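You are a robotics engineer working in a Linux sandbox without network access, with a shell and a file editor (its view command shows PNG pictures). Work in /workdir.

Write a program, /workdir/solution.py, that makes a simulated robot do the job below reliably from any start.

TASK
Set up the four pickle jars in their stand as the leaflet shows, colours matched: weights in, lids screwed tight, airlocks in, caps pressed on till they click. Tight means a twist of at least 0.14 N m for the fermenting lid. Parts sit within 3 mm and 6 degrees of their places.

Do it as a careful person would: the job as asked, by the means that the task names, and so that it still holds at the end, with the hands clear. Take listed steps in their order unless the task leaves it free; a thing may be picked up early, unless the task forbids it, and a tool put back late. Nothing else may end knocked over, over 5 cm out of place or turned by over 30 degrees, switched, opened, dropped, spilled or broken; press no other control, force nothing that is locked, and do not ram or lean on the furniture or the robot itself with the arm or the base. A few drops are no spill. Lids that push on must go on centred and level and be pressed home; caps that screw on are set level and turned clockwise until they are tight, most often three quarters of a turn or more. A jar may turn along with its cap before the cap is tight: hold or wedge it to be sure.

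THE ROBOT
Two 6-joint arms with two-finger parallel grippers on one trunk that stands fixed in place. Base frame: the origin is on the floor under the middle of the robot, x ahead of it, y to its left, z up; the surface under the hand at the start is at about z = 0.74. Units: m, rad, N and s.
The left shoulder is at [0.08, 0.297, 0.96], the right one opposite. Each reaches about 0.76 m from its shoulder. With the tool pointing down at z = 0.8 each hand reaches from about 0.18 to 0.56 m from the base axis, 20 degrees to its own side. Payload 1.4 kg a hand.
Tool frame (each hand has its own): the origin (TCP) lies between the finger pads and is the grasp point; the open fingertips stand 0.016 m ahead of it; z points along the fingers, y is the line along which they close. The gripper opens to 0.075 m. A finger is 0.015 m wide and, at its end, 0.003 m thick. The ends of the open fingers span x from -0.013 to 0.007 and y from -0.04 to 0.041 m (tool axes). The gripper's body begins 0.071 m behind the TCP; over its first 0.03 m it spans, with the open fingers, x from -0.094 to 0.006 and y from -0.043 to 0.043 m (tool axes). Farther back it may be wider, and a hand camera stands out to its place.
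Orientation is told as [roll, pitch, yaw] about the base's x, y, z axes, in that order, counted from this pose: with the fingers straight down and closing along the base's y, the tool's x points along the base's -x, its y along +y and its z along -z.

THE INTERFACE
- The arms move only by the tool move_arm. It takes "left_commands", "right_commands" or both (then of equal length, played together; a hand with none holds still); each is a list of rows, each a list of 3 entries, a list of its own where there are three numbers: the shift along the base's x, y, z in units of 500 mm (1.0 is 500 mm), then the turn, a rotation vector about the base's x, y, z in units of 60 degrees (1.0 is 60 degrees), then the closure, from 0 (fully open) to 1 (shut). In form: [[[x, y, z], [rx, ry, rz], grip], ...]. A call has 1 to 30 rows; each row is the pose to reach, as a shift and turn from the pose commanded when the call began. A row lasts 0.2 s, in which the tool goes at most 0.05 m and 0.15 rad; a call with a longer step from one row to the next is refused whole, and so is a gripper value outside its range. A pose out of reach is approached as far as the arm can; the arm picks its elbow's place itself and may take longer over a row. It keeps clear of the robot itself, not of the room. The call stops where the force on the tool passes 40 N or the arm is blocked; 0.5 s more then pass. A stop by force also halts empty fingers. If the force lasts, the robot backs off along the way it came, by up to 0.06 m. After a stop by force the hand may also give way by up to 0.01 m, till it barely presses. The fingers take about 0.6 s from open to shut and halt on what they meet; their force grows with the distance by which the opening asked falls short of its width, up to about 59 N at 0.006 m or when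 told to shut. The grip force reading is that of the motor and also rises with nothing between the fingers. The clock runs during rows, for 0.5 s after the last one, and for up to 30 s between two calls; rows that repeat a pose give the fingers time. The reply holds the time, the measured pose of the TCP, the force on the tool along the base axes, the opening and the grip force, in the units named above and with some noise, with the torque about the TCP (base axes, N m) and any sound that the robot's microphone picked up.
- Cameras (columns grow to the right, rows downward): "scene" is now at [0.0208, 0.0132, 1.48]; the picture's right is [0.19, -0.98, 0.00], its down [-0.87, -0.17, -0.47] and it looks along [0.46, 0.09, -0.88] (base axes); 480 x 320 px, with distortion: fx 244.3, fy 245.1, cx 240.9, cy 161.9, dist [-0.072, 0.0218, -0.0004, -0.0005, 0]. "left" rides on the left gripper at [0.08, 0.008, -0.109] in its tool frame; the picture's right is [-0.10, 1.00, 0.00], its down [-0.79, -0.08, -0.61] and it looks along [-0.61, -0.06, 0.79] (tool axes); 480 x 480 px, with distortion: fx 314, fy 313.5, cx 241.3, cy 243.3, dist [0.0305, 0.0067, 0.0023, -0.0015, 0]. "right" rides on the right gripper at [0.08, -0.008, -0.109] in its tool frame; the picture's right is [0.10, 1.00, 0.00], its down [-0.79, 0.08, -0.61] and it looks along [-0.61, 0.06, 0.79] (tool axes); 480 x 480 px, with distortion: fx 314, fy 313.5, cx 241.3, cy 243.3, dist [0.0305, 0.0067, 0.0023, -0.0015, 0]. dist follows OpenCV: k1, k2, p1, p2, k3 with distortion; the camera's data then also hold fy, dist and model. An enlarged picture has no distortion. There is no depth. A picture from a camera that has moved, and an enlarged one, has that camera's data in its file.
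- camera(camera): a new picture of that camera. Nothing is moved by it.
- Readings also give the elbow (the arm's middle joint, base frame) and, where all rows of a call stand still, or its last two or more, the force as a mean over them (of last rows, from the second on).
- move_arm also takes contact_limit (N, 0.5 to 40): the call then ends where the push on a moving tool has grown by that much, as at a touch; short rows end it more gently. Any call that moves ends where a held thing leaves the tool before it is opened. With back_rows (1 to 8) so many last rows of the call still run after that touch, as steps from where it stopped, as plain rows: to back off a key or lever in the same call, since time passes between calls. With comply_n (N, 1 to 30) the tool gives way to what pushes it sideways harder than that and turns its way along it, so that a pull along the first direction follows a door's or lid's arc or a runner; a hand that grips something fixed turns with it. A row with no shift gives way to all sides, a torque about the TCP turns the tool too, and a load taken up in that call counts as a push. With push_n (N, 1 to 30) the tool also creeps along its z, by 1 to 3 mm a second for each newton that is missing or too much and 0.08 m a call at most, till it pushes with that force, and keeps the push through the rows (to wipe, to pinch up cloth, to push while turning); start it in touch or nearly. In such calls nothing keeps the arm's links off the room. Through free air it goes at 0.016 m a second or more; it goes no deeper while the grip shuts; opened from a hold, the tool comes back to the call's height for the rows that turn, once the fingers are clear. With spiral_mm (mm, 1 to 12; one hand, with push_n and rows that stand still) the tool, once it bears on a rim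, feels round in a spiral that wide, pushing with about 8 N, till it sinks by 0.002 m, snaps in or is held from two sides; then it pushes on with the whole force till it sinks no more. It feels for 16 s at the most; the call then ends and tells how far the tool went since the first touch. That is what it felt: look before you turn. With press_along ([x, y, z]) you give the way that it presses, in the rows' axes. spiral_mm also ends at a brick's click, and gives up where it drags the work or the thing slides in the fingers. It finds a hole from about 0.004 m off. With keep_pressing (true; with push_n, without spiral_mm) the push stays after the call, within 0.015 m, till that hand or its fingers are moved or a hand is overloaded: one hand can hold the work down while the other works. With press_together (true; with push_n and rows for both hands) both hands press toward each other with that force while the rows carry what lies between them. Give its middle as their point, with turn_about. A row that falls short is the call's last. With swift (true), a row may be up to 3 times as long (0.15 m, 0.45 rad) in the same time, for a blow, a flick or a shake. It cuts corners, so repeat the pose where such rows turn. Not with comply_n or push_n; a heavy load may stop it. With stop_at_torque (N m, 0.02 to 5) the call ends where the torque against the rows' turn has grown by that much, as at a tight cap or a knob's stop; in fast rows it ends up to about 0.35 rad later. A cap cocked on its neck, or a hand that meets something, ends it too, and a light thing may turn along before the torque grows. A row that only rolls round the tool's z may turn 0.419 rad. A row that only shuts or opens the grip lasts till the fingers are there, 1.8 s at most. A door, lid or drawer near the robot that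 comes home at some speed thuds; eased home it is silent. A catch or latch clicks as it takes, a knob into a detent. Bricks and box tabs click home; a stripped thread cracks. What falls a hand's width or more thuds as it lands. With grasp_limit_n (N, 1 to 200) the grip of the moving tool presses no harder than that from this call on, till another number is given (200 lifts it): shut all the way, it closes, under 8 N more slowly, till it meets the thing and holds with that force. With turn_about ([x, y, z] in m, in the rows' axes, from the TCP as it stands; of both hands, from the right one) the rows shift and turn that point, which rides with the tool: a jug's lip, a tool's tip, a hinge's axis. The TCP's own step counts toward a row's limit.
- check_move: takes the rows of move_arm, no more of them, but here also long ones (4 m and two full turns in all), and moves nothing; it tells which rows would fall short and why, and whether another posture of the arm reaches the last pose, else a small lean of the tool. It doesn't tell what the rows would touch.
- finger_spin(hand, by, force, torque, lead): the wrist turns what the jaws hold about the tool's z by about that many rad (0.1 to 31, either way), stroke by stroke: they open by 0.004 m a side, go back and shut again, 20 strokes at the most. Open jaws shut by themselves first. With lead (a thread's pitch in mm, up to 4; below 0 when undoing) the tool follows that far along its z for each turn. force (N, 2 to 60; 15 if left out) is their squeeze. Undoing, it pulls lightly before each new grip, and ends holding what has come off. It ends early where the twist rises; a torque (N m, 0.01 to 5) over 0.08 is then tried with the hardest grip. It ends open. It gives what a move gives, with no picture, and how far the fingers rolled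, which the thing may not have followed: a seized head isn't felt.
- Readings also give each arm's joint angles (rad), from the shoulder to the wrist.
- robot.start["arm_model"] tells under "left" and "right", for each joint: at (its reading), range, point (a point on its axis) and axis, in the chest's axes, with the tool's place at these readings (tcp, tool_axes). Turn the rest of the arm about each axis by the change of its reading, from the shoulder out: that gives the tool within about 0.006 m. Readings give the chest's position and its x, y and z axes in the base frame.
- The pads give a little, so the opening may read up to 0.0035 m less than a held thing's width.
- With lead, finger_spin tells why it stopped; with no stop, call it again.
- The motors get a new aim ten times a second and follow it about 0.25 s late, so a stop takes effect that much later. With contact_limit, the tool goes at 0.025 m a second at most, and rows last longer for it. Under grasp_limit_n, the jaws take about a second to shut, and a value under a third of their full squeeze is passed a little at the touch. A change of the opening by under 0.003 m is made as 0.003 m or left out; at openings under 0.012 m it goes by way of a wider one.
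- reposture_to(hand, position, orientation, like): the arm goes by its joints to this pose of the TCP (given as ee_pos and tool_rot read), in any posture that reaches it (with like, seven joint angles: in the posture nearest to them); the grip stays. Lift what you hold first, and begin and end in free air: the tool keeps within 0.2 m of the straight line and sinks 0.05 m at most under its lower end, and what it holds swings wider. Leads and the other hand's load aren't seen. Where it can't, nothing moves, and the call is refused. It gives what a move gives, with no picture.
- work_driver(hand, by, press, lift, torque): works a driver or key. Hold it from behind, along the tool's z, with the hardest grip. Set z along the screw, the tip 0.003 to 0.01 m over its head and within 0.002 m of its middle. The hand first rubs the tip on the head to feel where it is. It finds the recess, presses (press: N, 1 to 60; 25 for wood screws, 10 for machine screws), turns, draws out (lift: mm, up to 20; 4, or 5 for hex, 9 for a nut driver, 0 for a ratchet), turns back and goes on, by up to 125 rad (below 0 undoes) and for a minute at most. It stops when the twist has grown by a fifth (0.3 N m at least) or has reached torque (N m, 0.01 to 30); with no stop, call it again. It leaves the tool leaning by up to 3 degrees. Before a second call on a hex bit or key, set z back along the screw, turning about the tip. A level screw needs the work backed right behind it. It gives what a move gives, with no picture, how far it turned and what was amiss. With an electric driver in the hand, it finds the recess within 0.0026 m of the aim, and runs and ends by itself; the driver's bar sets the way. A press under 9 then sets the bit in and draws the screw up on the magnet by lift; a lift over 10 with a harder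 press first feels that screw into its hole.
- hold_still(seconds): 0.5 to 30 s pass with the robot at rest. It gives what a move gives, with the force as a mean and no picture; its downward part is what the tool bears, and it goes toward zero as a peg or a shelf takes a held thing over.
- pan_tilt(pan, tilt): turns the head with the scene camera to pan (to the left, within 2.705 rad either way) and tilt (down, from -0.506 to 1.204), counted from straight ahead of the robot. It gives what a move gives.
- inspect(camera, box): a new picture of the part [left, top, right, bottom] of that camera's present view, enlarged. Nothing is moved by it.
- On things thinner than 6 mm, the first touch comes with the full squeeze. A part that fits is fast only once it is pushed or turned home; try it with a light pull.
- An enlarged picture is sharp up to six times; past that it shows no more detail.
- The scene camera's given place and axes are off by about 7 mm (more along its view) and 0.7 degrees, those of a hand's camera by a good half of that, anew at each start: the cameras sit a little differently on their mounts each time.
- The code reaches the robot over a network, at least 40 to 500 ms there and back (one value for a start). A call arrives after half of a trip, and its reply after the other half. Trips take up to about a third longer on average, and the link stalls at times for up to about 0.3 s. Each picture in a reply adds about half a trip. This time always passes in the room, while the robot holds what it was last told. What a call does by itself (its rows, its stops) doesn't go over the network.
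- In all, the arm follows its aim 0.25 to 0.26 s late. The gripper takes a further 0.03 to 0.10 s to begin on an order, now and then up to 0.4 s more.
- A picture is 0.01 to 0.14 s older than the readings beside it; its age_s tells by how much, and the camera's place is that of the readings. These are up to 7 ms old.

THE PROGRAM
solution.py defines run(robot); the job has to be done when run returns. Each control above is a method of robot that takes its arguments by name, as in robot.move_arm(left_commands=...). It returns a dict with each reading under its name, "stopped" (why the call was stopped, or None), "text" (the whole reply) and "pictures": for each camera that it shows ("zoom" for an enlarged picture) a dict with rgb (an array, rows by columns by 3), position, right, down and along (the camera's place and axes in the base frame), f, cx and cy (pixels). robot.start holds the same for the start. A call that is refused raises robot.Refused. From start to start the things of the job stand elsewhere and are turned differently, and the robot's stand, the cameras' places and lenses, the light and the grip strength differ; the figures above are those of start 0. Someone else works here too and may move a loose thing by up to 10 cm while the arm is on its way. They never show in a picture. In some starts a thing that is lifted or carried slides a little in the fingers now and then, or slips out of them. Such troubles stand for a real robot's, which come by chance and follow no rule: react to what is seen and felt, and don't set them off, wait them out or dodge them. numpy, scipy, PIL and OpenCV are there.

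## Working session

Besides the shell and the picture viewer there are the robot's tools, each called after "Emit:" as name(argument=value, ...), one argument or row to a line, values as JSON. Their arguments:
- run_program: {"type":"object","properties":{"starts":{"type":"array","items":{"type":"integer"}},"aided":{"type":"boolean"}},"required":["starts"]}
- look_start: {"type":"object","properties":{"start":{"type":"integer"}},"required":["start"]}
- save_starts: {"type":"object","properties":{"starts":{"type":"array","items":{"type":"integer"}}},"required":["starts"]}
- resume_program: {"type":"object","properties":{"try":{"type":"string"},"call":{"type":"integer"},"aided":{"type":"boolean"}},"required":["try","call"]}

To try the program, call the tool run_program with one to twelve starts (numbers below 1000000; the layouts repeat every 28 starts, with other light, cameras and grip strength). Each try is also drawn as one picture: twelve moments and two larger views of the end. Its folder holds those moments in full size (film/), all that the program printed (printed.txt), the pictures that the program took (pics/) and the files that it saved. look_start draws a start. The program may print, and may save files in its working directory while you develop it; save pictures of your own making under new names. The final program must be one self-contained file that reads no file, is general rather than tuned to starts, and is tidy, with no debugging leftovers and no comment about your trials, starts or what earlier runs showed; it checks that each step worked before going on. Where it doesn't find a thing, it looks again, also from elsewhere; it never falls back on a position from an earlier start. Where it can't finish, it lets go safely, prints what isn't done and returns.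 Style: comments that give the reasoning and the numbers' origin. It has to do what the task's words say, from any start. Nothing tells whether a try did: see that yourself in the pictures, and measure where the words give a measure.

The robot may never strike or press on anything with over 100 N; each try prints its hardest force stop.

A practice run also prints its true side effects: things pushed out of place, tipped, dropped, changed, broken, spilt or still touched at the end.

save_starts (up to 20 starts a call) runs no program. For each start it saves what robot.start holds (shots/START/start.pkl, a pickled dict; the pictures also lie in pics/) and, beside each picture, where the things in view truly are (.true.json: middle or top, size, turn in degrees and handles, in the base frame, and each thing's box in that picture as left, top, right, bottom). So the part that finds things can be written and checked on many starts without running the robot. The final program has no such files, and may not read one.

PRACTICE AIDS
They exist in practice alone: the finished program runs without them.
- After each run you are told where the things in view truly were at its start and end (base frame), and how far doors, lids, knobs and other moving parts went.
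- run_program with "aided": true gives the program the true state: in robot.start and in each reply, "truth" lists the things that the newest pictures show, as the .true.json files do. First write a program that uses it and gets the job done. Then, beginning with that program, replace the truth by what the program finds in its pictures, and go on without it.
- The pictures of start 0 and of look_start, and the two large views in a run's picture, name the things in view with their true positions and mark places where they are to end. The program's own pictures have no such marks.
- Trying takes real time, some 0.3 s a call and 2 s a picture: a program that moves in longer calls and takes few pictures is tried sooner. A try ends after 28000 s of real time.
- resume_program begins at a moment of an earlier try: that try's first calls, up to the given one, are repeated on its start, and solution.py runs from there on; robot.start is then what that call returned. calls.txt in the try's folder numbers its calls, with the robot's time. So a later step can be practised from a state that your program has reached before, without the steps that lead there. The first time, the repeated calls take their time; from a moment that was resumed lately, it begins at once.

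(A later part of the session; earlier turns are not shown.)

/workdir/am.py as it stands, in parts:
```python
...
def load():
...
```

```bash
cd /workdir; cat src/f_survey.py
```

```text
# ------------------------------------------------------------------------------------------------
# Looking: finding things that are not yet known, and measuring those that are.
# ------------------------------------------------------------------------------------------------

SEEN = 0.42  # the share of its edges that confirms a known thing
FOUND, KEPT = 0.48, 0.42  # the vote that proves a new one, and the one that keeps it
# For each kind: the height and the radius of the patch of colour that hints at it.
HINT = {"jar": (0.07, 0.02), "lid": (0.016, 0.028), "weight": (0.009, 0.018), "airlock": (0.046, 0.011),
        "cap": (0.013, 0.015)}


def likeness(rgb, paint):
    """From 0 to 1: how near each pixel is to a paint. Hue varies least with the light, so it counts most."""
    hue, strength, value = cv2.split(cv2.cvtColor(rgb.astype(np.float32) + 4, cv2.COLOR_RGB2HSV))
    own_hue, own_strength, own_value = cv2.cvtColor(np.float32([[paint]]) + 4, cv2.COLOR_RGB2HSV)[0, 0]
    off = (np.square(((hue - own_hue + 180) % 360 - 180) / 20 * min(1.0, own_strength / 0.45))
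           + np.square((strength - own_strength) / (0.13 + 0.22 * own_strength)) + np.square(np.log(value / own_value) / 0.4))
    return np.exp(-0.5 * off)


def disc(radius):
    return cv2.getStructuringElement(cv2.MORPH_ELLIPSE, (2 * int(radius) + 1,) * 2)


def largest_patch(mask):
    count, labels, stats, _ = cv2.connectedComponentsWithStats(mask.astype(np.uint8))
    return labels == (1 + np.argmax(stats[1:, cv2.CC_STAT_AREA]) if count > 1 else -1)


def pixels_of(mask):
    return np.argwhere(mask)[:, ::-1]


def patches(picture, paint, radius, where=True):
    """Pixels in the middle of patches of this colour and about this radius, the plainest first."""
    size = radius * picture.f / norm(picture.on_plane(picture.size * [0.5, 0.6], TABLE_Z) - picture.pose.p)
    alike = cv2.GaussianBlur(likeness(picture.rgb, paint) * ((picture.hidden == 0) & where), (0, 0), 0.55 * size)
    peaks = pixels_of((alike > 0.2) & (alike >= cv2.dilate(alike, np.ones((2 * int(size) + 1,) * 2))))
    return peaks[np.argsort(-alike[peaks[:, 1], peaks[:, 0]])]


def lying(point, heading, kind):
    """The pose of a thing on its side, with its middle over point and its top toward heading."""
    R = about(2, heading) @ about(1, np.pi / 2)
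    return Pose(np.r_[point[:2], TABLE_Z + RADIUS[kind]] - R[:, 2] * HEIGHT[kind] / 2, R)


def envelope(kind, margin=0.0):
    """Points round a thing's foot and top, in its own frame."""
    return np.array([[(RADIUS[kind] + margin) * np.cos(a), (RADIUS[kind] + margin) * np.sin(a), z]
                     for a in np.arange(8) * np.pi / 4 for z in (-margin, HEIGHT[kind] + margin)])


def resting(picture, kind, pose):
    """The pose on the table that looks the same in this picture."""
    pixel = picture.project(pose(UP * HEIGHT[kind] / 2))
    if is_lying(pose):
        return lying(picture.on_plane(pixel, TABLE_Z + RADIUS[kind]), np.arctan2(*pose.z[1::-1]), kind)
    return Pose(picture.on_plane(pixel, TABLE_Z + HEIGHT[kind] / 2) - UP * HEIGHT[kind] / 2)


def agreement(picture, kind, colour, pose, others):
    """From 0 to 1: how well the colours within a thing's outline are those expected."""
    corners = picture.project(pose(envelope(kind)))
    pixels = lattice(*np.linspace(corners.min(0), corners.max(0), 24).T, [0])[:, :2]
    pixels = pixels[picture.shows(pixels)]
    if len(pixels) < 40:
        return 0.0
    rays, behind = picture.rays(pixels), picture.backdrop(picture.on_plane(pixels, TABLE_Z))
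    expected = cast(picture.pose.p, rays, [(kind, colour, pose)] + others, behind)[1]
    own = np.abs(expected - cast(picture.pose.p, rays, others, behind)[1]).sum(1) > 1
    off = (picture.sample(pixels[:, None], 0.8)[:, 0] - expected @ OPPONENT.T)[own] / (45, 25, 35)
    return float(np.exp(-0.5 * np.square(off).sum(1)).mean()) if own.any() else 0.0


class Block:
    """An obstacle: a rectangle (middle, heading, half sides), widened by radius, solid up to top."""

    def __init__(self, middle, heading, half, top, radius=0.0):
        self.middle, self.heading, self.half = np.array(middle[:2], float), heading, np.array(half, float)
        self.top, self.radius = top, radius

    @classmethod
    def around(cls, points, top):
        middle, sides, angle = cv2.minAreaRect(points[:, :2].astype(np.float32))
        return cls(middle, angle * DEG, np.array(sides) / 2, top)

    def outside(self, points):
        """How far the points lie outside it, seen from above; negative within."""
        over = np.abs((np.asarray(points)[..., :2] - self.middle) @ about(2, self.heading)[:2, :2]) - self.half
        return np.linalg.norm(np.maximum(over, 0), axis=-1) + np.minimum(over.max(-1), 0) - self.radius


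def block_of(thing):
    pose = thing.pose
    if thing.kind == "stand":
        return Block(pose((STAND_LOW + STAND_HIGH) / 2), np.arctan2(*pose.R[1::-1, 0]), (STAND_HIGH - STAND_LOW)[:2] / 2,
                     TABLE_Z + STAND_HIGH[2])
    height, radius = HEIGHT[thing.kind], RADIUS[thing.kind]
    if is_lying(pose):
        return Block(thing.middle, np.arctan2(*pose.z[1::-1]), (height / 2, radius), thing.middle[2] + radius)
    return Block(thing.middle, 0, (0, 0), pose.p[2] + height, radius)


class World:
    def __init__(self, robot, arm_type):
        self.robot, self.belief = robot, Belief()
        self.arms = {hand: arm_type(self, hand, robot.start) for hand in SIDE}
        self.stand = Thing(self.belief, "stand")
        self.things = [self.stand] + [Thing(self.belief, kind, colour if kind in ("jar", "lid") else None)
                                      for kind in HEIGHT for colour in COLOURS]
        self.head = self.leaflet = self.rack = None
        self.table = Block((0.6, 0), 0, (0.35, 0.7), TABLE_Z)  # a first guess, until it is seen

    def known(self, kind=None):
        return [thing for thing in self.things if thing.local is not None and kind in (None, thing.kind)]

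    def seated(self, kind, colour):
        return self.stand if kind == "stand" else next((thing for thing in self.known(kind) if thing.seat == colour), None)

    def stack(self, colour):
        return [thing for thing in self.known() if thing.seat == colour]

    def read(self, reading):
        for arm in self.arms.values():
            arm.read(reading)

    def scene(self, without=None):
        return [(thing.kind, thing.colour, thing.pose) for thing in self.known() if thing is not without]

    def enlarge(self, camera, box):
        return self.robot.inspect(camera=camera.hand, box=box)["pictures"]["zoom"]

    def prepare(self, data, camera):
        """Mark where the robot hides the view, and even out the light by the table's colour."""
        picture = Picture(data)
        picture.pose, picture.backdrop = camera.view()[0], self.backdrop
        hulls = [hull for arm in self.arms.values() for hull in arm.hulls(arm is not camera)]
        for hull in hulls + [PLATE] * (camera is self.head):
            picture.hide(hull)
        grid = lattice(np.arange(8, picture.size[0], 12), np.arange(8, picture.size[1], 12), [0])[:, :2].astype(int)
        grid = grid[picture.shows(grid) & (self.table.outside(picture.on_plane(grid, TABLE_Z)) < -0.02)]
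        colours = picture.rgb[grid[:, 1], grid[:, 0]].astype(float)
        colours = colours[(colours[:, 2] > 1.12 * colours[:, 0]) & (colours[:, 2] > colours[:, 1])]
        if len(colours) > 60:  # the table's sheen shifts its colour, so only half of a cast is taken out
            gain = np.log(PAINT["table"] / np.median(colours, axis=0))
            camera.gain = np.exp(np.clip((gain + gain.mean()) / 2, -0.6, 0.9))
        # Burnt-out white has to stay white, so the curve bends at the middle.
        curve = np.dstack([np.interp(np.arange(256), (0, 150 / max(gain, 1), 255), (0, 150 * min(gain, 1), 255))
                           for gain in camera.gain])
        picture.rgb = cv2.LUT(picture.rgb, curve.astype(np.uint8))
        return picture

    def backdrop(self, points):
        """The colour seen toward these points of the table's plane: the table's, or that of leaflet and walls."""
        pale = self.table.outside(points) > 0
        if self.leaflet:
            pale |= self.leaflet.outside(points) < -0.005
        return np.where(pale[:, None], np.array(PAINT["wall"], float), PAINT["table"])

    def through_hand(self, arm):
        picture = self.prepare(self.enlarge(arm, [0, 0, 480, 480]), arm)
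        arm.calibrate_mount(picture)
        return picture

    def through_head(self, point, zoom):
        return self.prepare(self.enlarge(self.head, self.head.box(point, zoom)), self.head)

    def panorama(self):
        """The table in six enlarged pictures, joined into one."""
        head = self.head
        f, centre, size = 2.9 * head.f, np.array([800.0, 340.0]), (1600, 690)
        joined, filled = np.zeros(size[::-1] + (3,), np.uint8), np.zeros(size[::-1], bool)
        for left, top in itertools.product((8, 162, 316), (58, 166)):
            data = self.enlarge(head, [left, top, left + 162, top + 110])
            tile = self.prepare(data, head)
            move = np.c_[f / tile.f * np.eye(2), centre - f / tile.f * tile.centre]
            tile = cv2.warpAffine(np.dstack([tile.rgb, 255 - 255 * tile.hidden]), move, size)
            whole = tile[..., 3] == 255
            joined[whole], filled = tile[whole, :3], filled | whole
        picture = Picture(dict(data, rgb=joined, f=f, cx=centre[0], cy=centre[1]))
        picture.pose, picture.backdrop, picture.hidden[~filled] = head.pose, self.backdrop, 1
        return picture

    def measure(self, picture, camera, thing):
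        """Fit a known thing and learn from it. True if seen, False if surely not there, else None."""
        eye, eye_slopes = camera.view()
        picture.pose = eye
        pose, slopes = thing.frame()
        distance = (thing.middle - eye.p) @ eye.z
        slopes = slopes - carried(eye_slopes, pose.p - eye.p)
        # No fit is trusted beyond 0.15 mm plus a quarter of a pixel.
        floor = 1.5e-4 + 0.25 * distance / picture.f
        floor = np.diag([floor] * 3 + [floor / (0.15 if thing is self.stand else 0.03)] * 3) ** 2
        expected = slopes @ self.belief.cov @ slopes.T + floor
        prior = 2 * expected + thing.freedom()
        radius = min(70, 2 * np.sqrt(np.trace(prior[:3, :3]) / 2) * picture.f / distance)
        fit = Fit(picture, thing.kind, thing.colour, pose, self.scene(thing), prior, radius)
        trace("   ", camera.hand, thing, fit.count, round(fit.in_view, 2), round(fit.score, 2), np.round(pose.twist_to(fit.pose) * ([1e3] * 3 + [57] * 3), 1))
        # The wider the search, the better a chance match can be; the stand's straight edges match easily.
        least = 0.75 if thing is self.stand else np.interp(radius * distance / picture.f, (0.015, 0.04), (SEEN, 0.65))
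        seated = isinstance(thing.parent, Thing)
        if fit.count < 20 or fit.score < least:  # in the stand, glass and neighbours blur a thing's edges
            clear = fit.in_view > 0.7 and fit.count >= 40 and self.unhidden(eye, thing) and not (seated and fit.score > 0.3)
            return False if clear else None
        pull = fit.information @ pose.twist_to(fit.pose) + fit.pull
        jump = np.linalg.solve(np.eye(6) + fit.information @ expected, pull)
        if jump @ expected @ jump > 16:  # more than four sigmas: the thing has shifted or, if it can't, the fit is wrong
            if seated:
                return True
            thing.loosen(thing.freedom())
        blunt = np.linalg.inv(np.eye(6) + fit.information @ floor)
        self.belief.update(slopes, blunt @ fit.information, blunt @ pull)
        return True

    def unhidden(self, eye, thing):
        if thing is self.stand:
            return False
        points = thing.pose(lattice((-0.7, 0.7), (-0.7, 0.7), (0.2, 0.9)) * [RADIUS[thing.kind], RADIUS[thing.kind], HEIGHT[thing.kind]])
        depth = cast(eye.p, unit(points - eye.p), self.scene(thing))[0]
        return np.mean(depth > np.linalg.norm(points - eye.p, axis=1)) > 0.7

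    def observe(self, picture, camera, first=(), most=21):
        """Measure the things in view, the given ones first, then the plainest. Returns each one's verdict."""
        def plainness(thing):
            return norm(thing.middle - picture.pose.p) / RADIUS.get(thing.kind, 0.1)

        def in_view(thing):
            margin = -0.6 * picture.f * RADIUS.get(thing.kind, 0.2) / norm(thing.middle - picture.pose.p)
            pixel = picture.project(thing.middle)
            return ((thing.middle - picture.pose.p) @ picture.pose.z > 0.05
                    and (pixel > margin).all() and (pixel < picture.size - margin).all())

        rest = sorted((thing for thing in self.known() if thing not in first), key=plainness)
        chosen = [thing for thing in list(first) + rest if in_view(thing)][:most]
        return {thing: self.measure(picture, camera, thing) for thing in chosen}

    def align(self, picture, arm):
        """Large corrections are not linear, so a first pass only brings an arm's model near the truth.

        Round things of a colour of their own come first: a wide search can't mistake them."""
        cov, head, poses = self.belief.cov.copy(), self.head.pose, [thing.local for thing in self.things]
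        self.observe(picture, arm, self.known("lid") + self.known("jar"), 7)
        self.belief.cov, self.head.pose = cov, head
        for thing, pose in zip(self.things, poses):
            thing.local = pose

    def map_room(self, picture):
        """The table, and the white leaflet that stands on it."""
        top = (likeness(picture.rgb, PAINT["table"]) > 0.55).astype(np.uint8)
        top = largest_patch(cv2.morphologyEx(top, cv2.MORPH_OPEN, disc(3)))
        self.table = Block.around(picture.on_plane(pixels_of(top), TABLE_Z), TABLE_Z)
        paper = ((likeness(picture.rgb, PAINT["white"]) > 0.45) & self.over_table(picture)).astype(np.uint8)
        paper = cv2.morphologyEx(paper, cv2.MORPH_CLOSE, disc(3))
        paper = largest_patch(cv2.morphologyEx(paper, cv2.MORPH_OPEN, np.ones((7, 45))))  # wider than any part
        if paper.sum() > 2000:
            hull = picture.on_plane(cv2.convexHull(pixels_of(paper))[:, 0], TABLE_Z)
            sides = [(a, b) for a, b in zip(hull, np.roll(hull, 1, 0)) if a[0] + b[0] < 2 * hull[:, 0].max() - 0.08]
            a, b = max(sides, key=lambda side: abs(side[0][1] - side[1][1]))  # its foot
            R = rot(swing(EYE[1], (a - b) * np.sign(a[1] - b[1])))
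            foot = (hull - a) @ R
            ends = foot[foot[:, 0] < 0.04, 1]
            self.leaflet = Block(a + R @ [0.1, (ends.min() + ends.max()) / 2, 0], np.arctan2(R[1, 0], R[0, 0]),
                                 (0.105, np.ptp(ends) / 2 + 0.01), TABLE_Z + 0.4)

    def over_table(self, picture):
        return (self.table.outside(picture.floor()) < -0.01) & (picture.hidden == 0)

    def find_rack(self, picture):
        """The low, dark wooden rack is whatever brown on the table no known thing accounts for."""
        red, blue = picture.rgb[..., 0], picture.rgb[..., 2]
        brown = ((red > blue) & (red < 190) & self.over_table(picture)).astype(np.uint8)
        for thing in self.known()[1:]:
            cv2.fillConvexPoly(brown, cv2.convexHull(picture.project(thing.pose(envelope(thing.kind, 0.005))).astype(np.int32)), 0)
        for block in filter(None, (self.leaflet, block_of(self.stand))):
            brown[block.outside(picture.floor()) < 0.03] = 0
        count, labels, stats, middles = cv2.connectedComponentsWithStats(cv2.morphologyEx(brown, cv2.MORPH_OPEN, disc(4)))
        areas = stats[:, cv2.CC_STAT_AREA] * (np.arange(count) > 0)
        if areas.max() > 600:
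            pieces = np.flatnonzero((areas > 250) & (np.abs(middles - middles[np.argmax(areas)]) < (190, 40)).all(1))
            self.rack = Block.around(picture.on_plane(pixels_of(np.isin(labels, pieces)), TABLE_Z + 0.015), TABLE_Z + 0.028)
            length = np.argmax(self.rack.half)  # it is 0.23 m long; either end may be the hidden one
            self.rack.half[length] = max(self.rack.half[length], 0.23 - self.rack.half[length])

    def find_stand(self, picture):
        """Its outer labels, a green and a purple patch at the right distance, give a guess to fit."""
        ends = [picture.on_plane(patches(picture, PAINT[colour], 0.007)[:20], TABLE_Z + STAND_HIGH[2])
                for colour in (COLOURS[0], COLOURS[-1])]
        fits = []
        for first, last in itertools.product(*ends):
            if abs(norm(last - first) - np.ptp(list(POCKET_X.values()))) < 0.04:
                R = about(2, np.arctan2(*(last - first)[1::-1]))
                guess = Pose((first + last) / 2 - R @ [0, LABEL_Y, STAND_HIGH[2]], R)
                fits.append(Fit(picture, "stand", None, guess, [], spread(0.02, 0.01, DEG, 0.05), 20))
        best = max(fits, key=lambda fit: fit.score, default=None)
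        trace("stand", best and best.score, len(fits))
        if best and best.score > FOUND:
            flat = Pose(picture.on_plane(picture.project(best.pose.p), TABLE_Z), rot(swing(best.pose.z, UP)) @ best.pose.R)
            self.stand.put(flat, sliding("stand", flat, 0.03))

    def hints(self, picture, kind, colour):
        """Points of the table over which a patch of this thing's colour lies."""
        paint = PICKLE[colour] if kind == "jar" else PAINT[colour or {"weight": "clay", "cap": "orange"}.get(kind, "white")]
        height, radius = HINT[kind]
        pale = self.leaflet and kind in ("airlock", "weight")  # these would merge with the paper
        peaks = patches(picture, paint, radius, self.leaflet.outside(picture.floor()) > 0 if pale else True)
        points = picture.on_plane(peaks, TABLE_Z + height)
        free = self.table.outside(points) < -0.005
        if self.leaflet:
            free &= self.leaflet.outside(points) > 0
        if pale:  # before the leaflet only the lower part shows against the table
            cut = self.leaflet.outside(picture.on_plane(peaks, TABLE_Z)) < 0.025
            return np.vstack([points[free], picture.on_plane(peaks[free & cut], TABLE_Z + height / 2)])
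        return points[free]

    def taken(self, kind, pose):
        """Whether a thing at this pose would lie within a known one."""
        axis = pose(np.outer((0.1, 0.5, 0.9), UP) * HEIGHT[kind])
        return any(thing.holder is None and block_of(thing).outside(axis).min() < 0.5 * RADIUS[kind] for thing in self.known())

    def try_hint(self, picture, kind, colour, point):
        """Poses at which a thing near this point fits the picture, upright or on its side."""
        reach = picture.f / norm(point - picture.pose.p)
        guess = Pose(np.r_[point[:2], TABLE_Z])
        fits = [Fit(picture, kind, colour, guess, self.scene(), spread(0.015, 0.003, DEG), 0.018 * reach)]
        if fits[0].score < 0.8 and kind in ("airlock", "jar"):
            point = picture.on_plane(picture.project(point), TABLE_Z + RADIUS[kind])
            guesses = [lying(point, heading, kind) for heading in np.arange(0, 360, 15) * DEG]
            edges = [Edges(picture, kind, colour, guess, [], 24) for guess in guesses]
            scores = np.array([each.search(0.028 * reach)[1] if len(each) > 12 else 0 for each in edges])
            fits += [Fit(picture, kind, colour, guesses[i], self.scene(), spread(0.015, 0.003, DEG, 0.2), 0.028 * reach)
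                     for i in np.argsort(-scores)[:2] if scores[i] > 0.35]
        poses = [resting(picture, kind, fit.pose) for fit in fits if fit.score > SEEN and fit.count >= 40]
        return [pose for pose in poses if self.table.outside(pose.p) < 0 and not self.taken(kind, pose)]

    def vote(self, pictures, kind, colour, pose, others):
        """How well edges and colours bear a pose out, over all pictures that show it."""
        total, weights = 0.0, 0.1
        for picture in pictures:
            radius = 0.005 * picture.f / norm(pose.p - picture.pose.p)
            fit = Fit(picture, kind, colour, pose, others, spread(0.002, 0.001, 0.5 * DEG), radius)
            weight = min(1.0, fit.count / 100)
            if weight:
                total += weight * np.sqrt(fit.score * agreement(picture, kind, colour, fit.pose, others))
                weights += weight
        return total / weights - 0.05 * is_lying(pose)

    def review(self, pictures):
        """Give up loose things that these pictures, taken together, don't bear out."""
        for thing in self.known()[1:]:
            vote = self.vote(pictures, thing.kind, thing.colour, thing.pose, self.scene(thing))
            trace("  review", thing, thing.pose.p, round(vote, 2))
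            if thing.seat is None and vote < KEPT:
                thing.forget()

    def search(self, pictures):
        """Try the missing things at their hints. Plain ones go first, so that they can't pass for others."""
        for kinds, least in ((("lid", "cap", "weight"), FOUND + 0.08), (("jar", "airlock", "lid", "cap", "weight"), FOUND)):
            for kind, colour in dict.fromkeys((t.kind, t.colour) for kind in kinds for t in self.things if t.kind == kind):
                vacant = [t for t in self.things if (t.kind, t.colour) == (kind, colour) and t.local is None]
                poses = [pose for picture in pictures if vacant for point in self.hints(picture, kind, colour)[:16]
                         if not self.taken(kind, Pose(point)) for pose in self.try_hint(picture, kind, colour, point)]
                votes = [self.vote(pictures, kind, colour, pose, self.scene()) for pose in poses]
                for i in np.argsort(votes)[::-1]:
                    trace("  cand", kind, colour, round(votes[i], 2), least, poses[i].p, is_lying(poses[i]), len(vacant))
                    if vacant and votes[i] > least and not self.taken(kind, poses[i]):
                        vacant.pop().put(poses[i], sliding(kind, poses[i], 0.004))
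```

```bash
cd /workdir; cat src/g_control.py src/e_world.py
```

```text
# ------------------------------------------------------------------------------------------------
# Moving an arm. Its joints are soft springs with friction, so each command is the wanted angle,
# plus the lag that friction will cause, plus the wind-up that gives a wanted force.
# ------------------------------------------------------------------------------------------------

STIFFNESS = np.array([80.0, 80, 80, 10, 10, 10])  # N m per rad, from pressing on the table
LAG, LAG_PER_TORQUE = np.array([3, 2.5, 1.5, 5, 3, 2.5]) * 1e-3, 1.1e-3  # rad, and rad per N m that the joint bears
SCATTER = np.array([1.5, 3, 4, 4, 2, 2]) * 1e-3  # rad: how exactly a joint stops, once it slips
SUBSETS = [list(some) for count in range(1, 7) for some in itertools.combinations(range(6), count)]


class Mishap(Exception):
    """A step did not go as planned; the job looks again and goes on from what it finds."""


class NoWay(Mishap):
    """There is no free way to a pose; nothing has moved."""


class Arm(ArmModel):
    def __init__(self, world, hand, reading):
        super().__init__(world.belief, hand, reading)
        self.world, self.aim, self.aim_known = world, self.read_pose(reading), True
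        self.command, self.closure, self.push, self.sounds = self.q, 0.0, 0.0, ""
        self.held = self.grasp = None
        self.point = np.zeros(3)  # where, in the tool's frame, loads and pushes act
        self.way = np.zeros(6)  # from -1 to 1: which way each joint is leaning on its friction
        self.friction = np.ones(6)  # of each joint, against the usual

    def send(self, commands, **options):
        """Play these joint commands, a row each, with more rows where a step would be too long."""
        poses, last = [], self.aim
        for command in commands:
            step = last.twist_to(Posture(self.hand, command).tool)
            parts = int(max(norm(step[:3]) / 0.042, norm(step[3:]) / 0.13)) + 1
            poses += [last.nudged(step * (i + 1) / parts) for i in range(parts)]
            last = poses[-1]
        self.command = commands[-1]
        for first in range(0, len(poses), 30):
            twists = [self.aim.twist_to(pose) for pose in poses[first:first + 30]]
            rows = [[list(twist[:3] / 0.5), list(twist[3:] / (60 * DEG)), self.closure] for twist in twists]
            reply = self.world.robot.move_arm(**{self.hand + "_commands": rows}, **options)
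            self.world.read(reply)
            self.aim = self.aim.nudged(twists[-1])
            self.sounds += str(reply.get("heard", ""))
            trace("HEARD", reply["heard"]) if "heard" in reply else None
            if reply["stopped"] or "out of reach" in reply["text"]:
                trace("STOP", reply["stopped"], self.width, self.force)
                self.aim, self.command, self.push, self.aim_known = self.read_pose(reply), self.q, 0.0, False
                self.way[:] = 0
                raise Mishap(f"the {self.hand} arm was stopped: {reply['stopped'] or 'out of reach'}")

    def wind_up(self, q, push):
        """What the joints need beyond q to bear the load, and to push down with so many newtons."""
        posture = Posture(self.hand, q)
        return posture.slopes(posture.tool(self.point))[2] * (self.load - push) / STIFFNESS

    def drive(self, path, push=0.0, free=True, rest=1):
        """Go through these joint readings. In free air, where the arm ends tells its friction."""
        commands, last = [], self.q
        for q, force in zip(path, np.broadcast_to(push, len(path))):
            self.way = np.clip(self.way + (q - last) / 0.002, -1, 1)
            lag = LAG + LAG_PER_TORQUE * np.abs(Posture(self.hand, q).gravity(self.load))
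            commands.append(np.clip(q + self.way * self.friction * lag + self.wind_up(q, force), END_LOW, END_HIGH))
            last, self.push = q, force
        record("from", self.hand, self.q, np.array(path), np.array(commands), self.load, push, free)
        self.send(commands + commands[-1:] * rest)
        record("to", self.hand, self.q, self.force, self.torque, self.way.copy())
        if free:
            short = np.clip((last - self.q) * np.trunc(self.way) / lag, -1, 1)
            self.friction = np.clip(self.friction + 0.1 * short, 0.5, 2.0)
        trace("  drive", self.hand, len(path), "short", np.round((last - self.q) * 1e3), "xyz", np.round((Posture(self.hand, last).tool.p - Posture(self.hand, self.q).tool.p) * 1e3, 1), "F", self.force, self.torque, "w", self.width)

    def follow(self, tools, **options):
        self.drive([self.joints(tool) for tool in tools], **options)

    def glide(self, goal, pace=0.012, **options):
        """A short, straight move of the tool, slower at both ends."""
        start = self.tool
        twist = start.twist_to(goal)
        self.follow([start.nudged(twist * part) for part in eased(max(norm(twist[:3]) / pace, norm(twist[3:]) / 0.08))],
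                    **options)

    def shift(self, by, **options):
        self.glide(self.tool.moved(by), **options)

    def settle(self, local, goal, across, upright=0.002):
        """Bring a frame that rides with the tool (local) to goal, within across (m) sideways.

        A joint that slips stops a little anywhere, so only those are moved that gain more than they add."""
        scale = 1 / np.array([across, across, upright, DEG, DEG, 3 * DEG])
        for _ in range(6):
            now = self.tool @ local
            error = scale * now.twist_to(goal)
            if norm(error) < 1.3:
                break
            slopes = scale[:, None] * self.posture.slopes(self.base.inv()(now.p))
            best, least = None, error @ error
            for some in SUBSETS:
                step = np.zeros(6)
                step[some] = np.linalg.lstsq(slopes[:, some], error, rcond=None)[0]
                cost = norm(error - slopes @ step) ** 2 + norm(slopes[:, some] * SCATTER[some]) ** 2 + step @ step / 0.05 ** 2
                if cost < least:
                    best, least = step, cost
            if best is None:
                break
            self.way = np.sign(best)
            self.drive([self.q + best])
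        trace("  settled", np.round((self.tool @ local).twist_to(goal) * ([1e3] * 3 + [57] * 3), 1))

    def press(self, force):
        """Push straight down from where the tool is with so many newtons, changing by about 3 N a row."""
        self.way[:] = 0
        rows = 1 + int(abs(force - self.push) / 3)
        self.drive([self.q] * rows, push=np.linspace(self.push, force, rows + 1)[1:], free=False)

    def sink(self, force):
        """Push down until the tool goes no deeper; going down uses the wind-up, so it is renewed."""
        for _ in range(5):
            height = self.tool.p[2]
            self.press(force)
            if height - self.tool.p[2] < 0.001:
                break

    def open_to(self, width):
        self.closure = float(np.clip(1 - width / FULL_WIDTH, 0, 1))
        self.send([self.command] * 3)

    def grip(self, force):
        self.closure = 1.0
        self.send([self.command] * 7, grasp_limit_n=force)

    def find_aim(self):
        """After a stop, the commanded pose is known only roughly; a move by joints sets it anew."""
        if not self.aim_known:
            self.aim = Posture(self.hand, self.q).tool
            angles = Rotation.from_matrix(self.aim.R @ TOOL_DOWN).as_euler("xyz")
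            self.world.read(self.world.robot.reposture_to(hand=self.hand, position=list(self.aim.p), orientation=list(angles)))
            self.aim_known = True


def eased(steps):
    """Shares of a way, about that many, closer together at both ends."""
    count = int(np.ceil(steps * 1.3 + 0.5))
    part = np.arange(1, count + 1) / count
    return part - 0.6 * np.sin(2 * np.pi * part) / (2 * np.pi) * (count > 2)


# ------------------------------------------------------------------------------------------------
# One Kalman filter holds all that is uncertain: the cameras' mounts, how each arm truly differs
# from its readings, and where each thing is, on the table or in a hand.
# ------------------------------------------------------------------------------------------------

def carried(slopes, offset):
    """Twists of a rigid body (in columns), told at a point that lies offset from the former one."""
    return np.vstack([slopes[:3] - skew(offset) @ slopes[3:], slopes[3:]])


def both(R):
    return np.kron(np.eye(2), R)


def spread(across, up, tilt, spin=0.0):
    return np.diag(np.square([across, across, up, tilt, tilt, spin]))


class Belief:
    SIZE = 6 + 2 * 30 + 21 * 6  # the head, two arms, the stand and twenty parts

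    def __init__(self):
        self.parts, self.used, self.cov = [], 0, np.zeros((self.SIZE, self.SIZE))

    def add(self, part, sigmas):
        slot = slice(self.used, self.used + len(sigmas))
        self.cov[slot, slot] = np.diag(np.square(sigmas))
        self.parts.append(part)
        self.used = slot.stop
        return slot

    def slopes(self, slot, block):
        slopes = np.zeros((len(block), self.SIZE))
        slopes[:, slot] = block
        return slopes

    def fade(self, slot, keep, fresh):
        """Keep that share of each of these errors, and add this covariance."""
        self.cov[slot] *= np.reshape(keep, (-1, 1))
        self.cov[:, slot] *= keep
        self.cov[slot, slot] += fresh

    def define(self, slot, slopes, fresh):
        """These errors are from now on slopes @ errors, plus new ones of this covariance."""
        rows = slopes @ self.cov
        self.cov[slot], self.cov[:, slot] = rows, rows.T
        self.cov[slot, slot] = rows @ slopes.T + fresh

    def update(self, slopes, information, pull):
        """Take in a measurement of slopes @ errors; pull is information @ what was measured."""
        cross = self.cov @ slopes.T
        gain = cross @ np.linalg.inv(np.eye(len(pull)) + information @ slopes @ cross)
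        change = gain @ pull
        self.cov -= gain @ information @ cross.T
        self.cov = (self.cov + self.cov.T) / 2
        for part in self.parts:
            part.correct(change[part.slot])


class Head:
    """The scene camera. The head stays still, so its error is one twist."""
    hand = "scene"

    def __init__(self, belief, data):
        self.belief, self.pose = belief, Picture(data).told
        self.f, self.centre, self.bend = data["f"], np.array([data["cx"], data["cy"]]), data["dist"][:2]
        self.size = np.array(data["rgb"].shape[1::-1])
        self.slot = belief.add(self, [0.008] * 3 + [0.8 * DEG] * 3)
        self.gain = np.ones(3)

    def correct(self, change):
        self.pose = self.pose.nudged(change)

    def view(self):
        return self.pose, self.belief.slopes(self.slot, np.eye(6))

    def box(self, point, zoom):
        """The part of the plain, distorted picture that lies round a point."""
        local = self.pose.inv()(point)
        flat = local[:2] / local[2]
        pixel = self.centre + self.f * flat * np.polyval([self.bend[1], self.bend[0], 1], flat @ flat)
        half = self.size / (2 * zoom)
        pixel = np.clip(pixel, half, self.size - half)
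        return [int(v) for v in np.r_[pixel - half, pixel + half]]


class Thing:
    """local is its pose in the frame of its parent: the base, the hand that holds it, or what it is seated on."""

    def __init__(self, belief, kind, colour=None):
        self.belief, self.kind, self.colour = belief, kind, colour
        self.slot = belief.add(self, np.zeros(6))
        self.local = self.parent = None  # local is None while the thing is not found
        self.seat, self.fast = None, False  # the colour of its place once it is there; screwed or clicked home

    def __str__(self):
        return " ".join(filter(None, (self.colour, self.kind)))

    def correct(self, change):
        if self.local is not None:
            self.local = self.local.nudged(change)

    @property
    def holder(self):
        return self.parent if isinstance(self.parent, ArmModel) else None

    @property
    def pose(self):
        return self.local if self.parent is None else self.parent.pose @ self.local

    @property
    def middle(self):
        return self.pose(UP * HEIGHT.get(self.kind, 0.0) / 2)

    def frame(self):
        """Its pose, and how that changes with the errors."""
        if self.parent is None:
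            return self.local, self.belief.slopes(self.slot, np.eye(6))
        origin, slopes = self.parent.frame()
        pose = origin @ self.local
        return pose, carried(slopes, pose.p - origin.p) + self.belief.slopes(self.slot, both(origin.R))

    def put(self, pose, doubt, parent=None):
        """It is now at this pose; doubt is the covariance against its parent. Both in the base frame."""
        self.parent, self.local = parent, pose if parent is None else parent.pose.inv() @ pose
        self.loosen(doubt, 0.0)

    def leave(self, pose, doubt):
        """It is let go on the table at this pose, and keeps the errors of the hand that held it."""
        origin, slopes = self.parent.frame()
        self.parent, self.local = None, pose
        self.belief.define(self.slot, carried(slopes, pose.p - origin.p), doubt)

    def forget(self):
        self.local, self.parent, self.seat, self.fast = None, None, None, False

    def loosen(self, doubt, keep=1.0):
        axes = np.eye(6) if self.parent is None else both(self.parent.pose.R)
        self.belief.fade(self.slot, keep, axes.T @ doubt @ axes)

    def freedom(self):
        """The covariance of the ways in which it can have shifted since it was last seen."""
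        if self.parent is None:
            return sliding(self.kind, self.local, 0.003)
        return spread(0.003, 0.003, 2 * DEG) if self.holder else spread(0.0007, 0.0003, 0.3 * DEG)


def is_lying(pose):
    return abs(pose.z[2]) < 0.7


def sliding(kind, pose, shift):
    """The covariance of a thing that rests on the table; turning shows only on long ones."""
    turns = kind == "stand" or is_lying(pose)
    return spread(shift, 1e-4, 0.1 * DEG, turns * shift / (0.2 if kind == "stand" else 0.03))


class ArmModel:
    """Where a hand truly is. errors: a twist of the arm's base, each joint's offset, its give under
    torque, and a play that is new whenever that joint has moved. Spreads are from calibration."""
    PLAY = np.array([0.12, 0.07, 0.07, 0.1, 0.1, 0.1]) * DEG

    def __init__(self, belief, hand, reading):
        self.belief, self.hand, self.load, self.gain = belief, hand, 0.0, np.ones(3)
        self.errors, self.tips = np.zeros(24), []
        self.errors[4] = -1.0 * DEG
        self.errors[12:18] = np.array([0, 0.04, 0.08, 0.3, 0.15, 0.15]) * DEG
        sigmas = np.r_[0.012, 0.005, 0.005, np.array([0.4, 0.5, 0.4, 0.6, 0.6, 0.6, 2.8, 2.8, 2.8]) * DEG,
                       0.6 * self.errors[12:18], self.PLAY, [0.004] * 3, [0.4 * DEG] * 3]
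        self.slot = belief.add(self, sigmas)
        self.q = joints_for(hand, self.read_pose(reading))
        self.mount = self.read_pose(reading).inv() @ Picture(reading["pictures"][hand]).told
        self.read(reading)

    def read_pose(self, reading):
        R = Rotation.from_euler("xyz", reading[self.hand + "_tool_rot"]).as_matrix()
        return Pose(reading[self.hand + "_ee_pos"], R @ TOOL_DOWN)

    def read(self, reading):
        q = joints_for(self.hand, self.read_pose(reading))
        keep = np.exp(-np.maximum(np.abs(q - self.q) - 0.001, 0) / 0.03)
        self.errors[18:] *= keep
        start = self.slot.start
        self.belief.fade(slice(start + 18, start + 24), keep, np.diag((1 - keep ** 2) * self.PLAY ** 2))
        self.q, self.width = q, reading[self.hand + "_width"]
        self.force, self.torque = (np.array(reading[self.hand + key]) for key in ("_ft_force", "_ft_torque"))
        self.correct(np.zeros(30))

    def correct(self, change):
        self.errors += change[:24]
        self.mount = self.mount.nudged(change[24:])
        self.base = Pose().turned_about(yaw_axis(self.hand), self.errors[3:6]).moved(self.errors[:3])
        self.posture = Posture(self.hand, self.q + self.deflection(self.q))
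        self.tool = self.base @ self.posture.tool

    @property
    def pose(self):
        return self.tool

    def deflection(self, q):
        return self.errors[6:12] + self.errors[12:18] * Posture(self.hand, q).gravity(self.load) + self.errors[18:]

    def joints(self, tool):
        """The readings at which the tool truly has this pose."""
        q = joints_for(self.hand, self.base.inv() @ tool)
        return q - self.deflection(q)

    def posture_for(self, tool, slack):
        """The arm's posture with the tool at this pose, or None if a joint is over slack beyond its bounds."""
        q = joints_for(self.hand, self.base.inv() @ tool)
        read = q - self.errors[6:12]
        if q[2] > JOINT_LOW[2] - slack and (read > JOINT_LOW - slack).all() and (read < JOINT_HIGH + slack).all():
            return Posture(self.hand, q)
        return None

    def frame(self):
        joint = both(self.base.R) @ self.posture.slopes(self.posture.tool.p)
        block = np.c_[carried(np.eye(6), self.tool.p - yaw_axis(self.hand)), joint,
                      joint * self.posture.gravity(self.load), joint, np.zeros((6, 6))]
        return self.tool, self.belief.slopes(self.slot, block)

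    def mount_slopes(self, block):
        return self.belief.slopes(slice(self.slot.stop - 6, self.slot.stop), block)

    def view(self):
        tool, slopes = self.frame()
        eye = tool @ self.mount
        return eye, carried(slopes, eye.p - tool.p) + self.mount_slopes(both(tool.R))

    def hulls(self, with_links):
        """Convex parts that may hide things from a camera."""
        parts = [self.tool(finger_points(self.width, side, 0.002)) for side in (1, -1)] + [self.tool(BODY)]
        if with_links:
            ball = LINK_RADIUS * unit(lattice(*[(-1, 0, 1)] * 3))
            joints = np.vstack([self.base(self.posture.points[1:5]), self.tool([-0.044, 0, -0.1])])
            parts += [self.tool(CAMERA), self.tool(BRACKET)]
            parts += [np.vstack([a + ball, b + ball]) for a, b in zip(joints, joints[1:])]
        return parts

    def fingertips(self):
        return self.tool(FINGERTIP * [[1, 1, 1], [1, -1, 1]] + np.outer([1, -1], [0, self.width / 2, 0]))

    def find_fingertips(self, picture):
        """Pixels of the ends of the two dark fingers, or None."""
        grey = cv2.GaussianBlur(picture.rgb.max(2).astype(np.float32), (0, 0), 0.7)
        steps = np.arange(-0.014, 0.014, 1e-4)
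        found = []
        for tip in self.fingertips():
            end, back = picture.project([tip, tip - 0.03 * self.tool.z])
            along = unit(end - back) * picture.f / ((tip - picture.pose.p) @ picture.pose.z)
            at = end + steps[:, None, None] * along + steps[:, None] * along[::-1] * [1, -1]
            patch = cv2.remap(grey, at.astype(np.float32), None, cv2.INTER_LINEAR)
            dark, light = np.percentile(patch[:30], 15), np.median(patch[-60:])
            labels = cv2.connectedComponents((patch < (dark + light) / 2).astype(np.uint8))[1]
            if light < 1.4 * dark or not labels[0].any():
                return None
            rows, columns = np.nonzero(labels == np.bincount(labels[0][labels[0] > 0]).argmax())
            last = rows > rows.max() - 15
            found.append(at[rows[last], columns[last]].mean(0))
        return np.array(found)

    def calibrate_mount(self, picture):
        """The open fingertips tie the camera to the fingers, once three pictures agree on where they show."""
        pixels = self.find_fingertips(picture) if self.tips is not None and self.width > 0.0735 else None
        if pixels is None:
            return
        self.tips.append(pixels)
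        alike = [each for each in self.tips if np.abs(each - pixels).max() < 1.2]
        if len(alike) < 3:
            return
        self.tips = None
        for _ in range(2):  # twice, since the first correction is too large to be linear
            eye = picture.pose = self.view()[0]
            tips = self.fingertips()
            expected = picture.project(tips)
            block = np.zeros((4, 6))
            for i, twist in enumerate(1e-4 * both(self.tool.R).T):
                picture.pose = eye.nudged(twist)
                block[:, i] = (picture.project(tips) - expected).ravel() / 1e-4
            self.belief.update(self.mount_slopes(block), np.eye(4), (np.mean(alike, axis=0) - expected).ravel())
```

```bash
cd /workdir; cat src/d_model.py; cat fk.py; cat tr.sh; cat sn.py | head -40
```

```text
# ------------------------------------------------------------------------------------------------
# The arm's geometry. Lengths and ranges are those of robot.start["arm_model"], without its idle
# third joint: shoulder yaw, shoulder pitch, elbow, wrist pitch, wrist yaw, roll.
# ------------------------------------------------------------------------------------------------

SIDE = {"left": -1, "right": 1}
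SHOULDER_AHEAD, UPPER_ARM, FOREARM, WRIST_DROP = 0.02, 0.264, np.array([0.245, 0, 0.06]), 0.074
WRIST_IN_TOOL = np.array([-0.044, 0, -0.1663])
# The ends of travel (the elbow is stretched at 0.24 rad), and the bounds that plans keep to.
END_LOW, END_HIGH = np.array([-2.55, -1.52, 0.28, -1.52, 0.05, -2.04]), np.array([2.55, 2.04, 3.04, 1.525, 3.09, 2.04])
JOINT_LOW, JOINT_HIGH = END_LOW + 0.14, END_HIGH - [0.14, 0.1, 0.14, 0.04, 0.14, 0.1]
MASSES = np.array([1.25, 0.6, 0.75, 0.6])  # kg, lumped at elbow, wrist pitch, wrist yaw and hand
FULL_WIDTH = 0.075
FINGERTIP = np.array([0.0055, 0.00135, 0.016])  # its y counts from the finger's inner face
# A finger's sloping edge (z, x), from a picture of the hand's side; its other edge is straight.
FINGER_EDGE = ((0.016, -0.005), (0.008, -0.013), (0.0, -0.021), (-0.01, -0.031), (-0.02, -0.041), (-0.033, -0.059), (-0.046, -0.092))


def about(axis, angle):
    """A turn about the x, y or z axis (0, 1, 2)."""
    R = np.eye(3)
    i, j = (axis + 1) % 3, (axis + 2) % 3
    R[i, i] = R[j, j] = np.cos(angle)
    R[j, i] = np.sin(angle)
    R[i, j] = -R[j, i]
    return R


def yaw_axis(hand):
    return np.array([0.06, -0.3 * SIDE[hand], 0.96])


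class Posture:
    """Where the joints and the tool are at these joint angles."""

    def __init__(self, hand, q):
        self.q, s = q, SIDE[hand]
        yawed = about(2, s * q[0])
        upper = yawed @ about(1, q[1])
        fore = upper @ about(1, q[2] - np.pi / 2)
        pitched = fore @ about(1, q[3] - np.pi / 2)
        swung = pitched @ about(0, -s * (q[4] - np.pi / 2))
        self.points = np.cumsum([yaw_axis(hand), yawed[:, 0] * SHOULDER_AHEAD, upper[:, 2] * UPPER_ARM,
                                 fore @ FOREARM, -pitched[:, 2] * WRIST_DROP, np.zeros(3)], axis=0)
        self.axes = np.array([s * UP] + [yawed[:, 1]] * 3 + [-s * pitched[:, 0], -s * swung[:, 2]])
        R = swung @ about(2, -s * q[5]) @ TOOL_DOWN
        self.tool = Pose(self.points[5] - R @ WRIST_IN_TOOL, R)

    def slopes(self, point):
        """The twist at a point of the tool for a radian of each joint (in columns)."""
        return np.vstack([np.cross(self.axes, point - self.points).T, self.axes.T])

    def gravity(self, load):
        """Gravity's torque about each joint, with a load (N) at the TCP."""
        places = np.vstack([self.points[2:5], (self.points[5] + self.tool.p) / 2, self.tool.p])
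        beyond = np.arange(6)[:, None] <= np.array([1, 2, 3, 5, 5])
        levers = ((places - self.points[:, None]) * (beyond * np.r_[9.81 * MASSES, load])[..., None]).sum(1)
        return self.axes[:, 1] * levers[:, 0] - self.axes[:, 0] * levers[:, 1]


def joints_for(hand, tool):
    """The joint angles, elbow up, that give this pose; a pose too far away stretches the elbow."""
    s = SIDE[hand]
    wrist = tool(WRIST_IN_TOOL) - yaw_axis(hand)
    yaw = np.arctan2(wrist[1], wrist[0])
    R = about(2, -yaw) @ tool.R
    sway, pitch = np.arcsin(np.clip(R[1, 2], -1, 1)), np.arctan2(-R[0, 2], -R[2, 2])
    out = np.hypot(*wrist[:2]) - SHOULDER_AHEAD + WRIST_DROP * np.sin(pitch)
    up = wrist[2] + WRIST_DROP * np.cos(pitch)
    fore = norm(FOREARM)
    bend = np.arccos(np.clip((out ** 2 + up ** 2 - UPPER_ARM ** 2 - fore ** 2) / (2 * UPPER_ARM * fore), -1, 1))
    shoulder = np.arctan2(out, up) - np.arctan2(fore * np.sin(bend), UPPER_ARM + fore * np.cos(bend))
    elbow = bend + np.arctan2(FOREARM[2], FOREARM[0])
    rest = about(0, -sway) @ about(1, -pitch) @ R @ TOOL_DOWN
    return np.array([s * yaw, shoulder, elbow, pitch + np.pi - shoulder - elbow, np.pi / 2 - s * sway,
                     -s * np.arctan2(rest[1, 0], rest[0, 0])])


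def leaning(heading, tilt):
    """Tool axes with the fingers closing level, and leaning by tilt from straight down toward heading."""
    return about(2, heading) @ about(1, -tilt) @ TOOL_DOWN


def lattice(xs, ys, zs):
    return np.array(list(itertools.product(xs, ys, zs)), float)


def finger_points(width, side, margin=0.0):
    """Points along the edges of one finger, a wedge that grows from its tip, in the tool's frame."""
    rings = []
    for z, back in FINGER_EDGE:
        xs = np.linspace(back - margin, 0.007 + margin, 2 + int(-back / 0.018))
        ys = width / 2 + np.array([-margin, 0.003 + 0.33 * (0.016 - z) + margin])
        rings.append(lattice(xs, side * ys, [z + margin]))
    return np.vstack(rings)


# The gripper's body, the camera and its stalk, as points on their hulls, from the same picture.
BODY = np.vstack([lattice(np.linspace(-0.096, 0.007, 6), np.linspace(-0.063, 0.063, 7), [-0.056]),
                  lattice(np.linspace(-0.096, 0.007, 4), (-0.04, 0, 0.04), [-0.085])])
CAMERA = np.array([(x, y, z) for x, z in ((0.068, -0.122), (0.084, -0.105), (0.1, -0.119), (0.084, -0.135)) for y in (-0.02, 0.02)])
BRACKET = lattice((-0.015, 0.005, 0.025, 0.045), (-0.012, 0.012), (-0.115, -0.127))
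LINK_RADIUS = 0.045
PLATE = lattice((0.1, 0.17), (-0.38, 0.38), (0.83, 0.853))  # the front of the plate that carries the arms
"""kinematic fake: tests planning/logic, no vision. fk.py N (saved layout) or RUN (state after begin)"""
from sn import *
import glob
class Fake:
    Refused=RuntimeError
    def __init__(s,start):
        s.start=start; s.r={k:v for k,v in s.start.items() if k!='pictures'}; s.calls=0; s.rows=0; s.goal=None; s.w=0
    def move_arm(s,**k):
        s.calls+=1
        for h in SIDE:
            rows=k.get(h+'_commands')
            if not rows: continue
            h0=h
            s.rows+=len(rows); a=s.job.world.arms[h]; last=np.zeros(6)
            for r in rows:
                t=np.r_[np.array(r[0])*0.5,np.array(r[1])*60*DEG]
                assert norm((t-last)[:3])<0.05 and norm(rotvec(rot(t[3:])@rot(last[3:]).T))<0.15,(t,last); last=t
            q=s.goal if s.goal is not None else a.q; s.goal=None
            p=Posture(h,q).tool
            s.r[h+'_ee_pos']=p.p; s.r[h+'_tool_rot']=Rotation.from_matrix(p.R@TOOL_DOWN).as_euler('xyz')
            s.r[h+'_width']=s.w if rows[-1][2]==1 else 0.075*(1-rows[-1][2]); s.r[h+'_ft_torque']=[0,0,0.3]
        return dict(s.r,stopped=None,text='',heard='snap' if s.job.world.arms[h0].push>12 else '')
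_drive=Arm.drive
def drive(self,path,*a,**k):
    self.world.robot.goal=path[-1]; _drive(self,path,*a,**k)
Arm.drive=drive
def layout(n):
    T=[]
    for f in glob.glob(f'shots/{n}/pics/*.true.json'):
        for t in json.load(open(f))['things']:
            if not any(u['centre']==t['centre'] for u in T): T.append(t)
    return T
def make(n):
    if n.isdigit():
        R=Fake(pickle.load(open(f'shots/{n}/start.pkl','rb'))); j=Job(R); W=j.world; R.job=j
        j.park(W.arms.values())
        for k,c,p in truth_scene(layout(n)):
            t=next(t for t in W.things if t.kind==k and t.local is None and (c is None or t.colour==c)); t.put(p,np.zeros((6,6)))
    else:
        run,_,k=n.partition('@'); k=int(k or min(pickle.load(open(f'runs/{run}/states.pkl','rb')))); j=state(run,k); L=log(run)
        R=Fake(next(L[i][2] for i in range(k,0,-1) if 'left_ee_pos' in L[i][2])); j.robot=j.world.robot=R; R.job=j
    j.look=lambda arm,things,*a,**k:{t:True for t in things}
    _take=j.take
    def take(thing,g): R.w=HOLD[thing.kind].width; return _take(thing,g)
    j.take=take
    return R,j
def trial(n):
    R,j=make(n); t0=time.time(); out=[]
    _app=j.approach; _sd=j.set_down
    def app(t,g,tool): out.append(f"{'s' if t.seat else t.kind[0]}{g.arm.hand[0].upper()}{g.tilt/DEG:.0f}"); return _app(t,g,tool)
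    def sd(t,l): out[-1]+='*'; return _sd(t,l)
    j.approach=app; j.set_down=sd
    for kind in SEAT:
        try:
            for _ in range(20):
                if j.open_places(kind): j.step(kind); j.planner.tried.clear()
        except Mishap as e:
            left=[t.pose.p[:2].round(3) for t in j.world.known(kind) if not t.seat]
            if left: out.append(f'!! {e} {left}')
    return f"{n} {' '.join(out)} | {R.calls} {R.rows} {round(time.time()-t0)}s"
if __name__=='__main__':
    from multiprocessing import Pool
    for line in Pool(min(8,len(sys.argv)-1)).imap(trial,sys.argv[1:]): print(line)
#!/bin/bash
# tr.sh run from to [pattern]: trace lines of these calls
awk -v a=$2 -v b=$3 '$1+0>=a && $1+0<=b' runs/$1/trace.txt | grep -v " cand " | grep -- "${4:-.}" | tr -s ' ' | cut -c1-${W:-170}
"""offline access to a run's snapshots, pictures and log"""
from dv import *
import dv,io,zlib
dv.record=dv.check=dv.snapshot=lambda *a:None
class Un(pickle.Unpickler):
    def persistent_load(s,i): return None if i=='ROBOT' else getattr(dv,i)
def state(run,n):
    S=pickle.load(open(f'runs/{run}/states.pkl','rb')); return Un(io.BytesIO(zlib.decompress(S[n]))).load()
def log(run): return {n:(name,k,d) for n,name,k,d in pickle.load(open(f'runs/{run}/log.pkl','rb'))}
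def data(run,n,L=None):
    d=dict(list((L or log(run))[n][2]['pictures'].values())[0]); d['rgb']=cv2.imread(f'runs/{run}/p{n:04d}.jpg')[...,::-1].copy(); return d
class End(Exception): pass
class Replay:
    """serves a run's logged replies in order; the calls must come in the same order"""
    Refused=RuntimeError
    def __init__(s,run,n=0,last=10**9):
        s.run,s.L,s.n,s.last=run,log(run),n,last
        if n==0:
            s.start=s.L[0][2]
            for c,p in s.start['pictures'].items(): p['rgb']=np.zeros((320 if c=='scene' else 480,480,3),np.uint8)
        Replay.me=s
    def __getattr__(s,name):
        def call(**k):
            s.n+=1
            if s.n not in s.L or s.n>s.last: raise End()
            nm,kk,d=s.L[s.n]; assert nm==name,(s.n,nm,name)
            if name in('inspect','camera'): return dict(d,pictures={list(d['pictures'])[0]:data(s.run,s.n,s.L)})
            return d
        return call
def truth(L):
    T=[]
    for n in sorted(L):
        for t in L[n][2].get('truth') or []:
            if not any(norm(np.array(u['centre'])-t['centre'])<0.02 for u in T): T.append(t)
    return T
def errors(W,T):
    E=[];P=[]
    for t in W.known():
        m=t.pose((0,-0.007,0.0135)) if t.kind=='stand' else t.middle
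        x=min(T,key=lambda x:norm(np.array(x['centre'])-m))
```

```bash
cd /workdir; python3 - <<'E'
import pickle
for r in ['020_start4','020_start8','020_start23','020_start9']:
    print(r, sorted(pickle.load(open(f'runs/{r}/states.pkl','rb'))))
E
(time python3 fk.py 020_start4 020_start8) 2>&1 | cut -c1-600; python3 fk.py 020_start23 | cut -c1-600
```

```text
020_start4 [36, 61, 89, 118, 124, 195, 224, 259, 293, 323, 368, 395, 448, 475, 529, 560, 616, 650, 700, 730, 761, 769, 775, 781, 787, 818, 837, 867, 883]
020_start8 [36, 60, 88, 116, 143, 182, 216, 251, 275, 283, 289, 295, 301, 333, 392, 424, 479, 510, 514, 564, 591, 622, 653, 682, 699, 727, 747, 780, 817, 832]
020_start23 [36, 63, 87, 117, 149, 184, 216, 251, 286, 317, 357, 384, 439, 468, 527, 561, 618, 649, 680, 707, 715, 721, 727, 733, 759, 778, 809, 829, 863, 883]
020_start9 [36, 49, 71, 86, 109, 140, 172, 207, 241, 259, 287, 320, 348, 392, 420, 461, 489, 532, 561, 590, 627, 644, 652, 658, 664, 674, 707, 744, 779, 810, 828, 859, 881, 914, 930]
020_start4 jL20 jR20 jR50 jL50 wL15 wL15 wL20 wL30 lR15 sR10 lR20 sR20 lR30 sL15 lR45 sL10 aL20 aL30 !! no airlock is found that can be brought to its place [array([0.888, 0.474]), array([0.807, 0.434])] cR35 sL25 cL45 sL20 | 293 2296 13s
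020_start8 lL35* jL10 jL20 jL40 jR40 wL15 wL20 wL25 !! no weight is found that can be brought to its place [array([0.761, 0.351])] lL20 sL20 lL25 sR25 lL35 sL10 aL20 aL25 aL35 cR30 sR30 cR40 sL25 cR50 sL20 | 307 2400 13s

real	0m13.524s
user	0m25.983s
sys	0m0.144s
020_start23 jR20 jL30 jL50 jL60 wR15 wL20 wL25 wL45 lR15 sR10 lL25 sL15 lR30 sL25 lL30 sR20 aL20 aL25 aL40 !! no airlock is found that can be brought to its place [array([0.554, 0.188])] cR25 sR30 cR35 sL30 cR45 sL25 | 339 2684 12s
```

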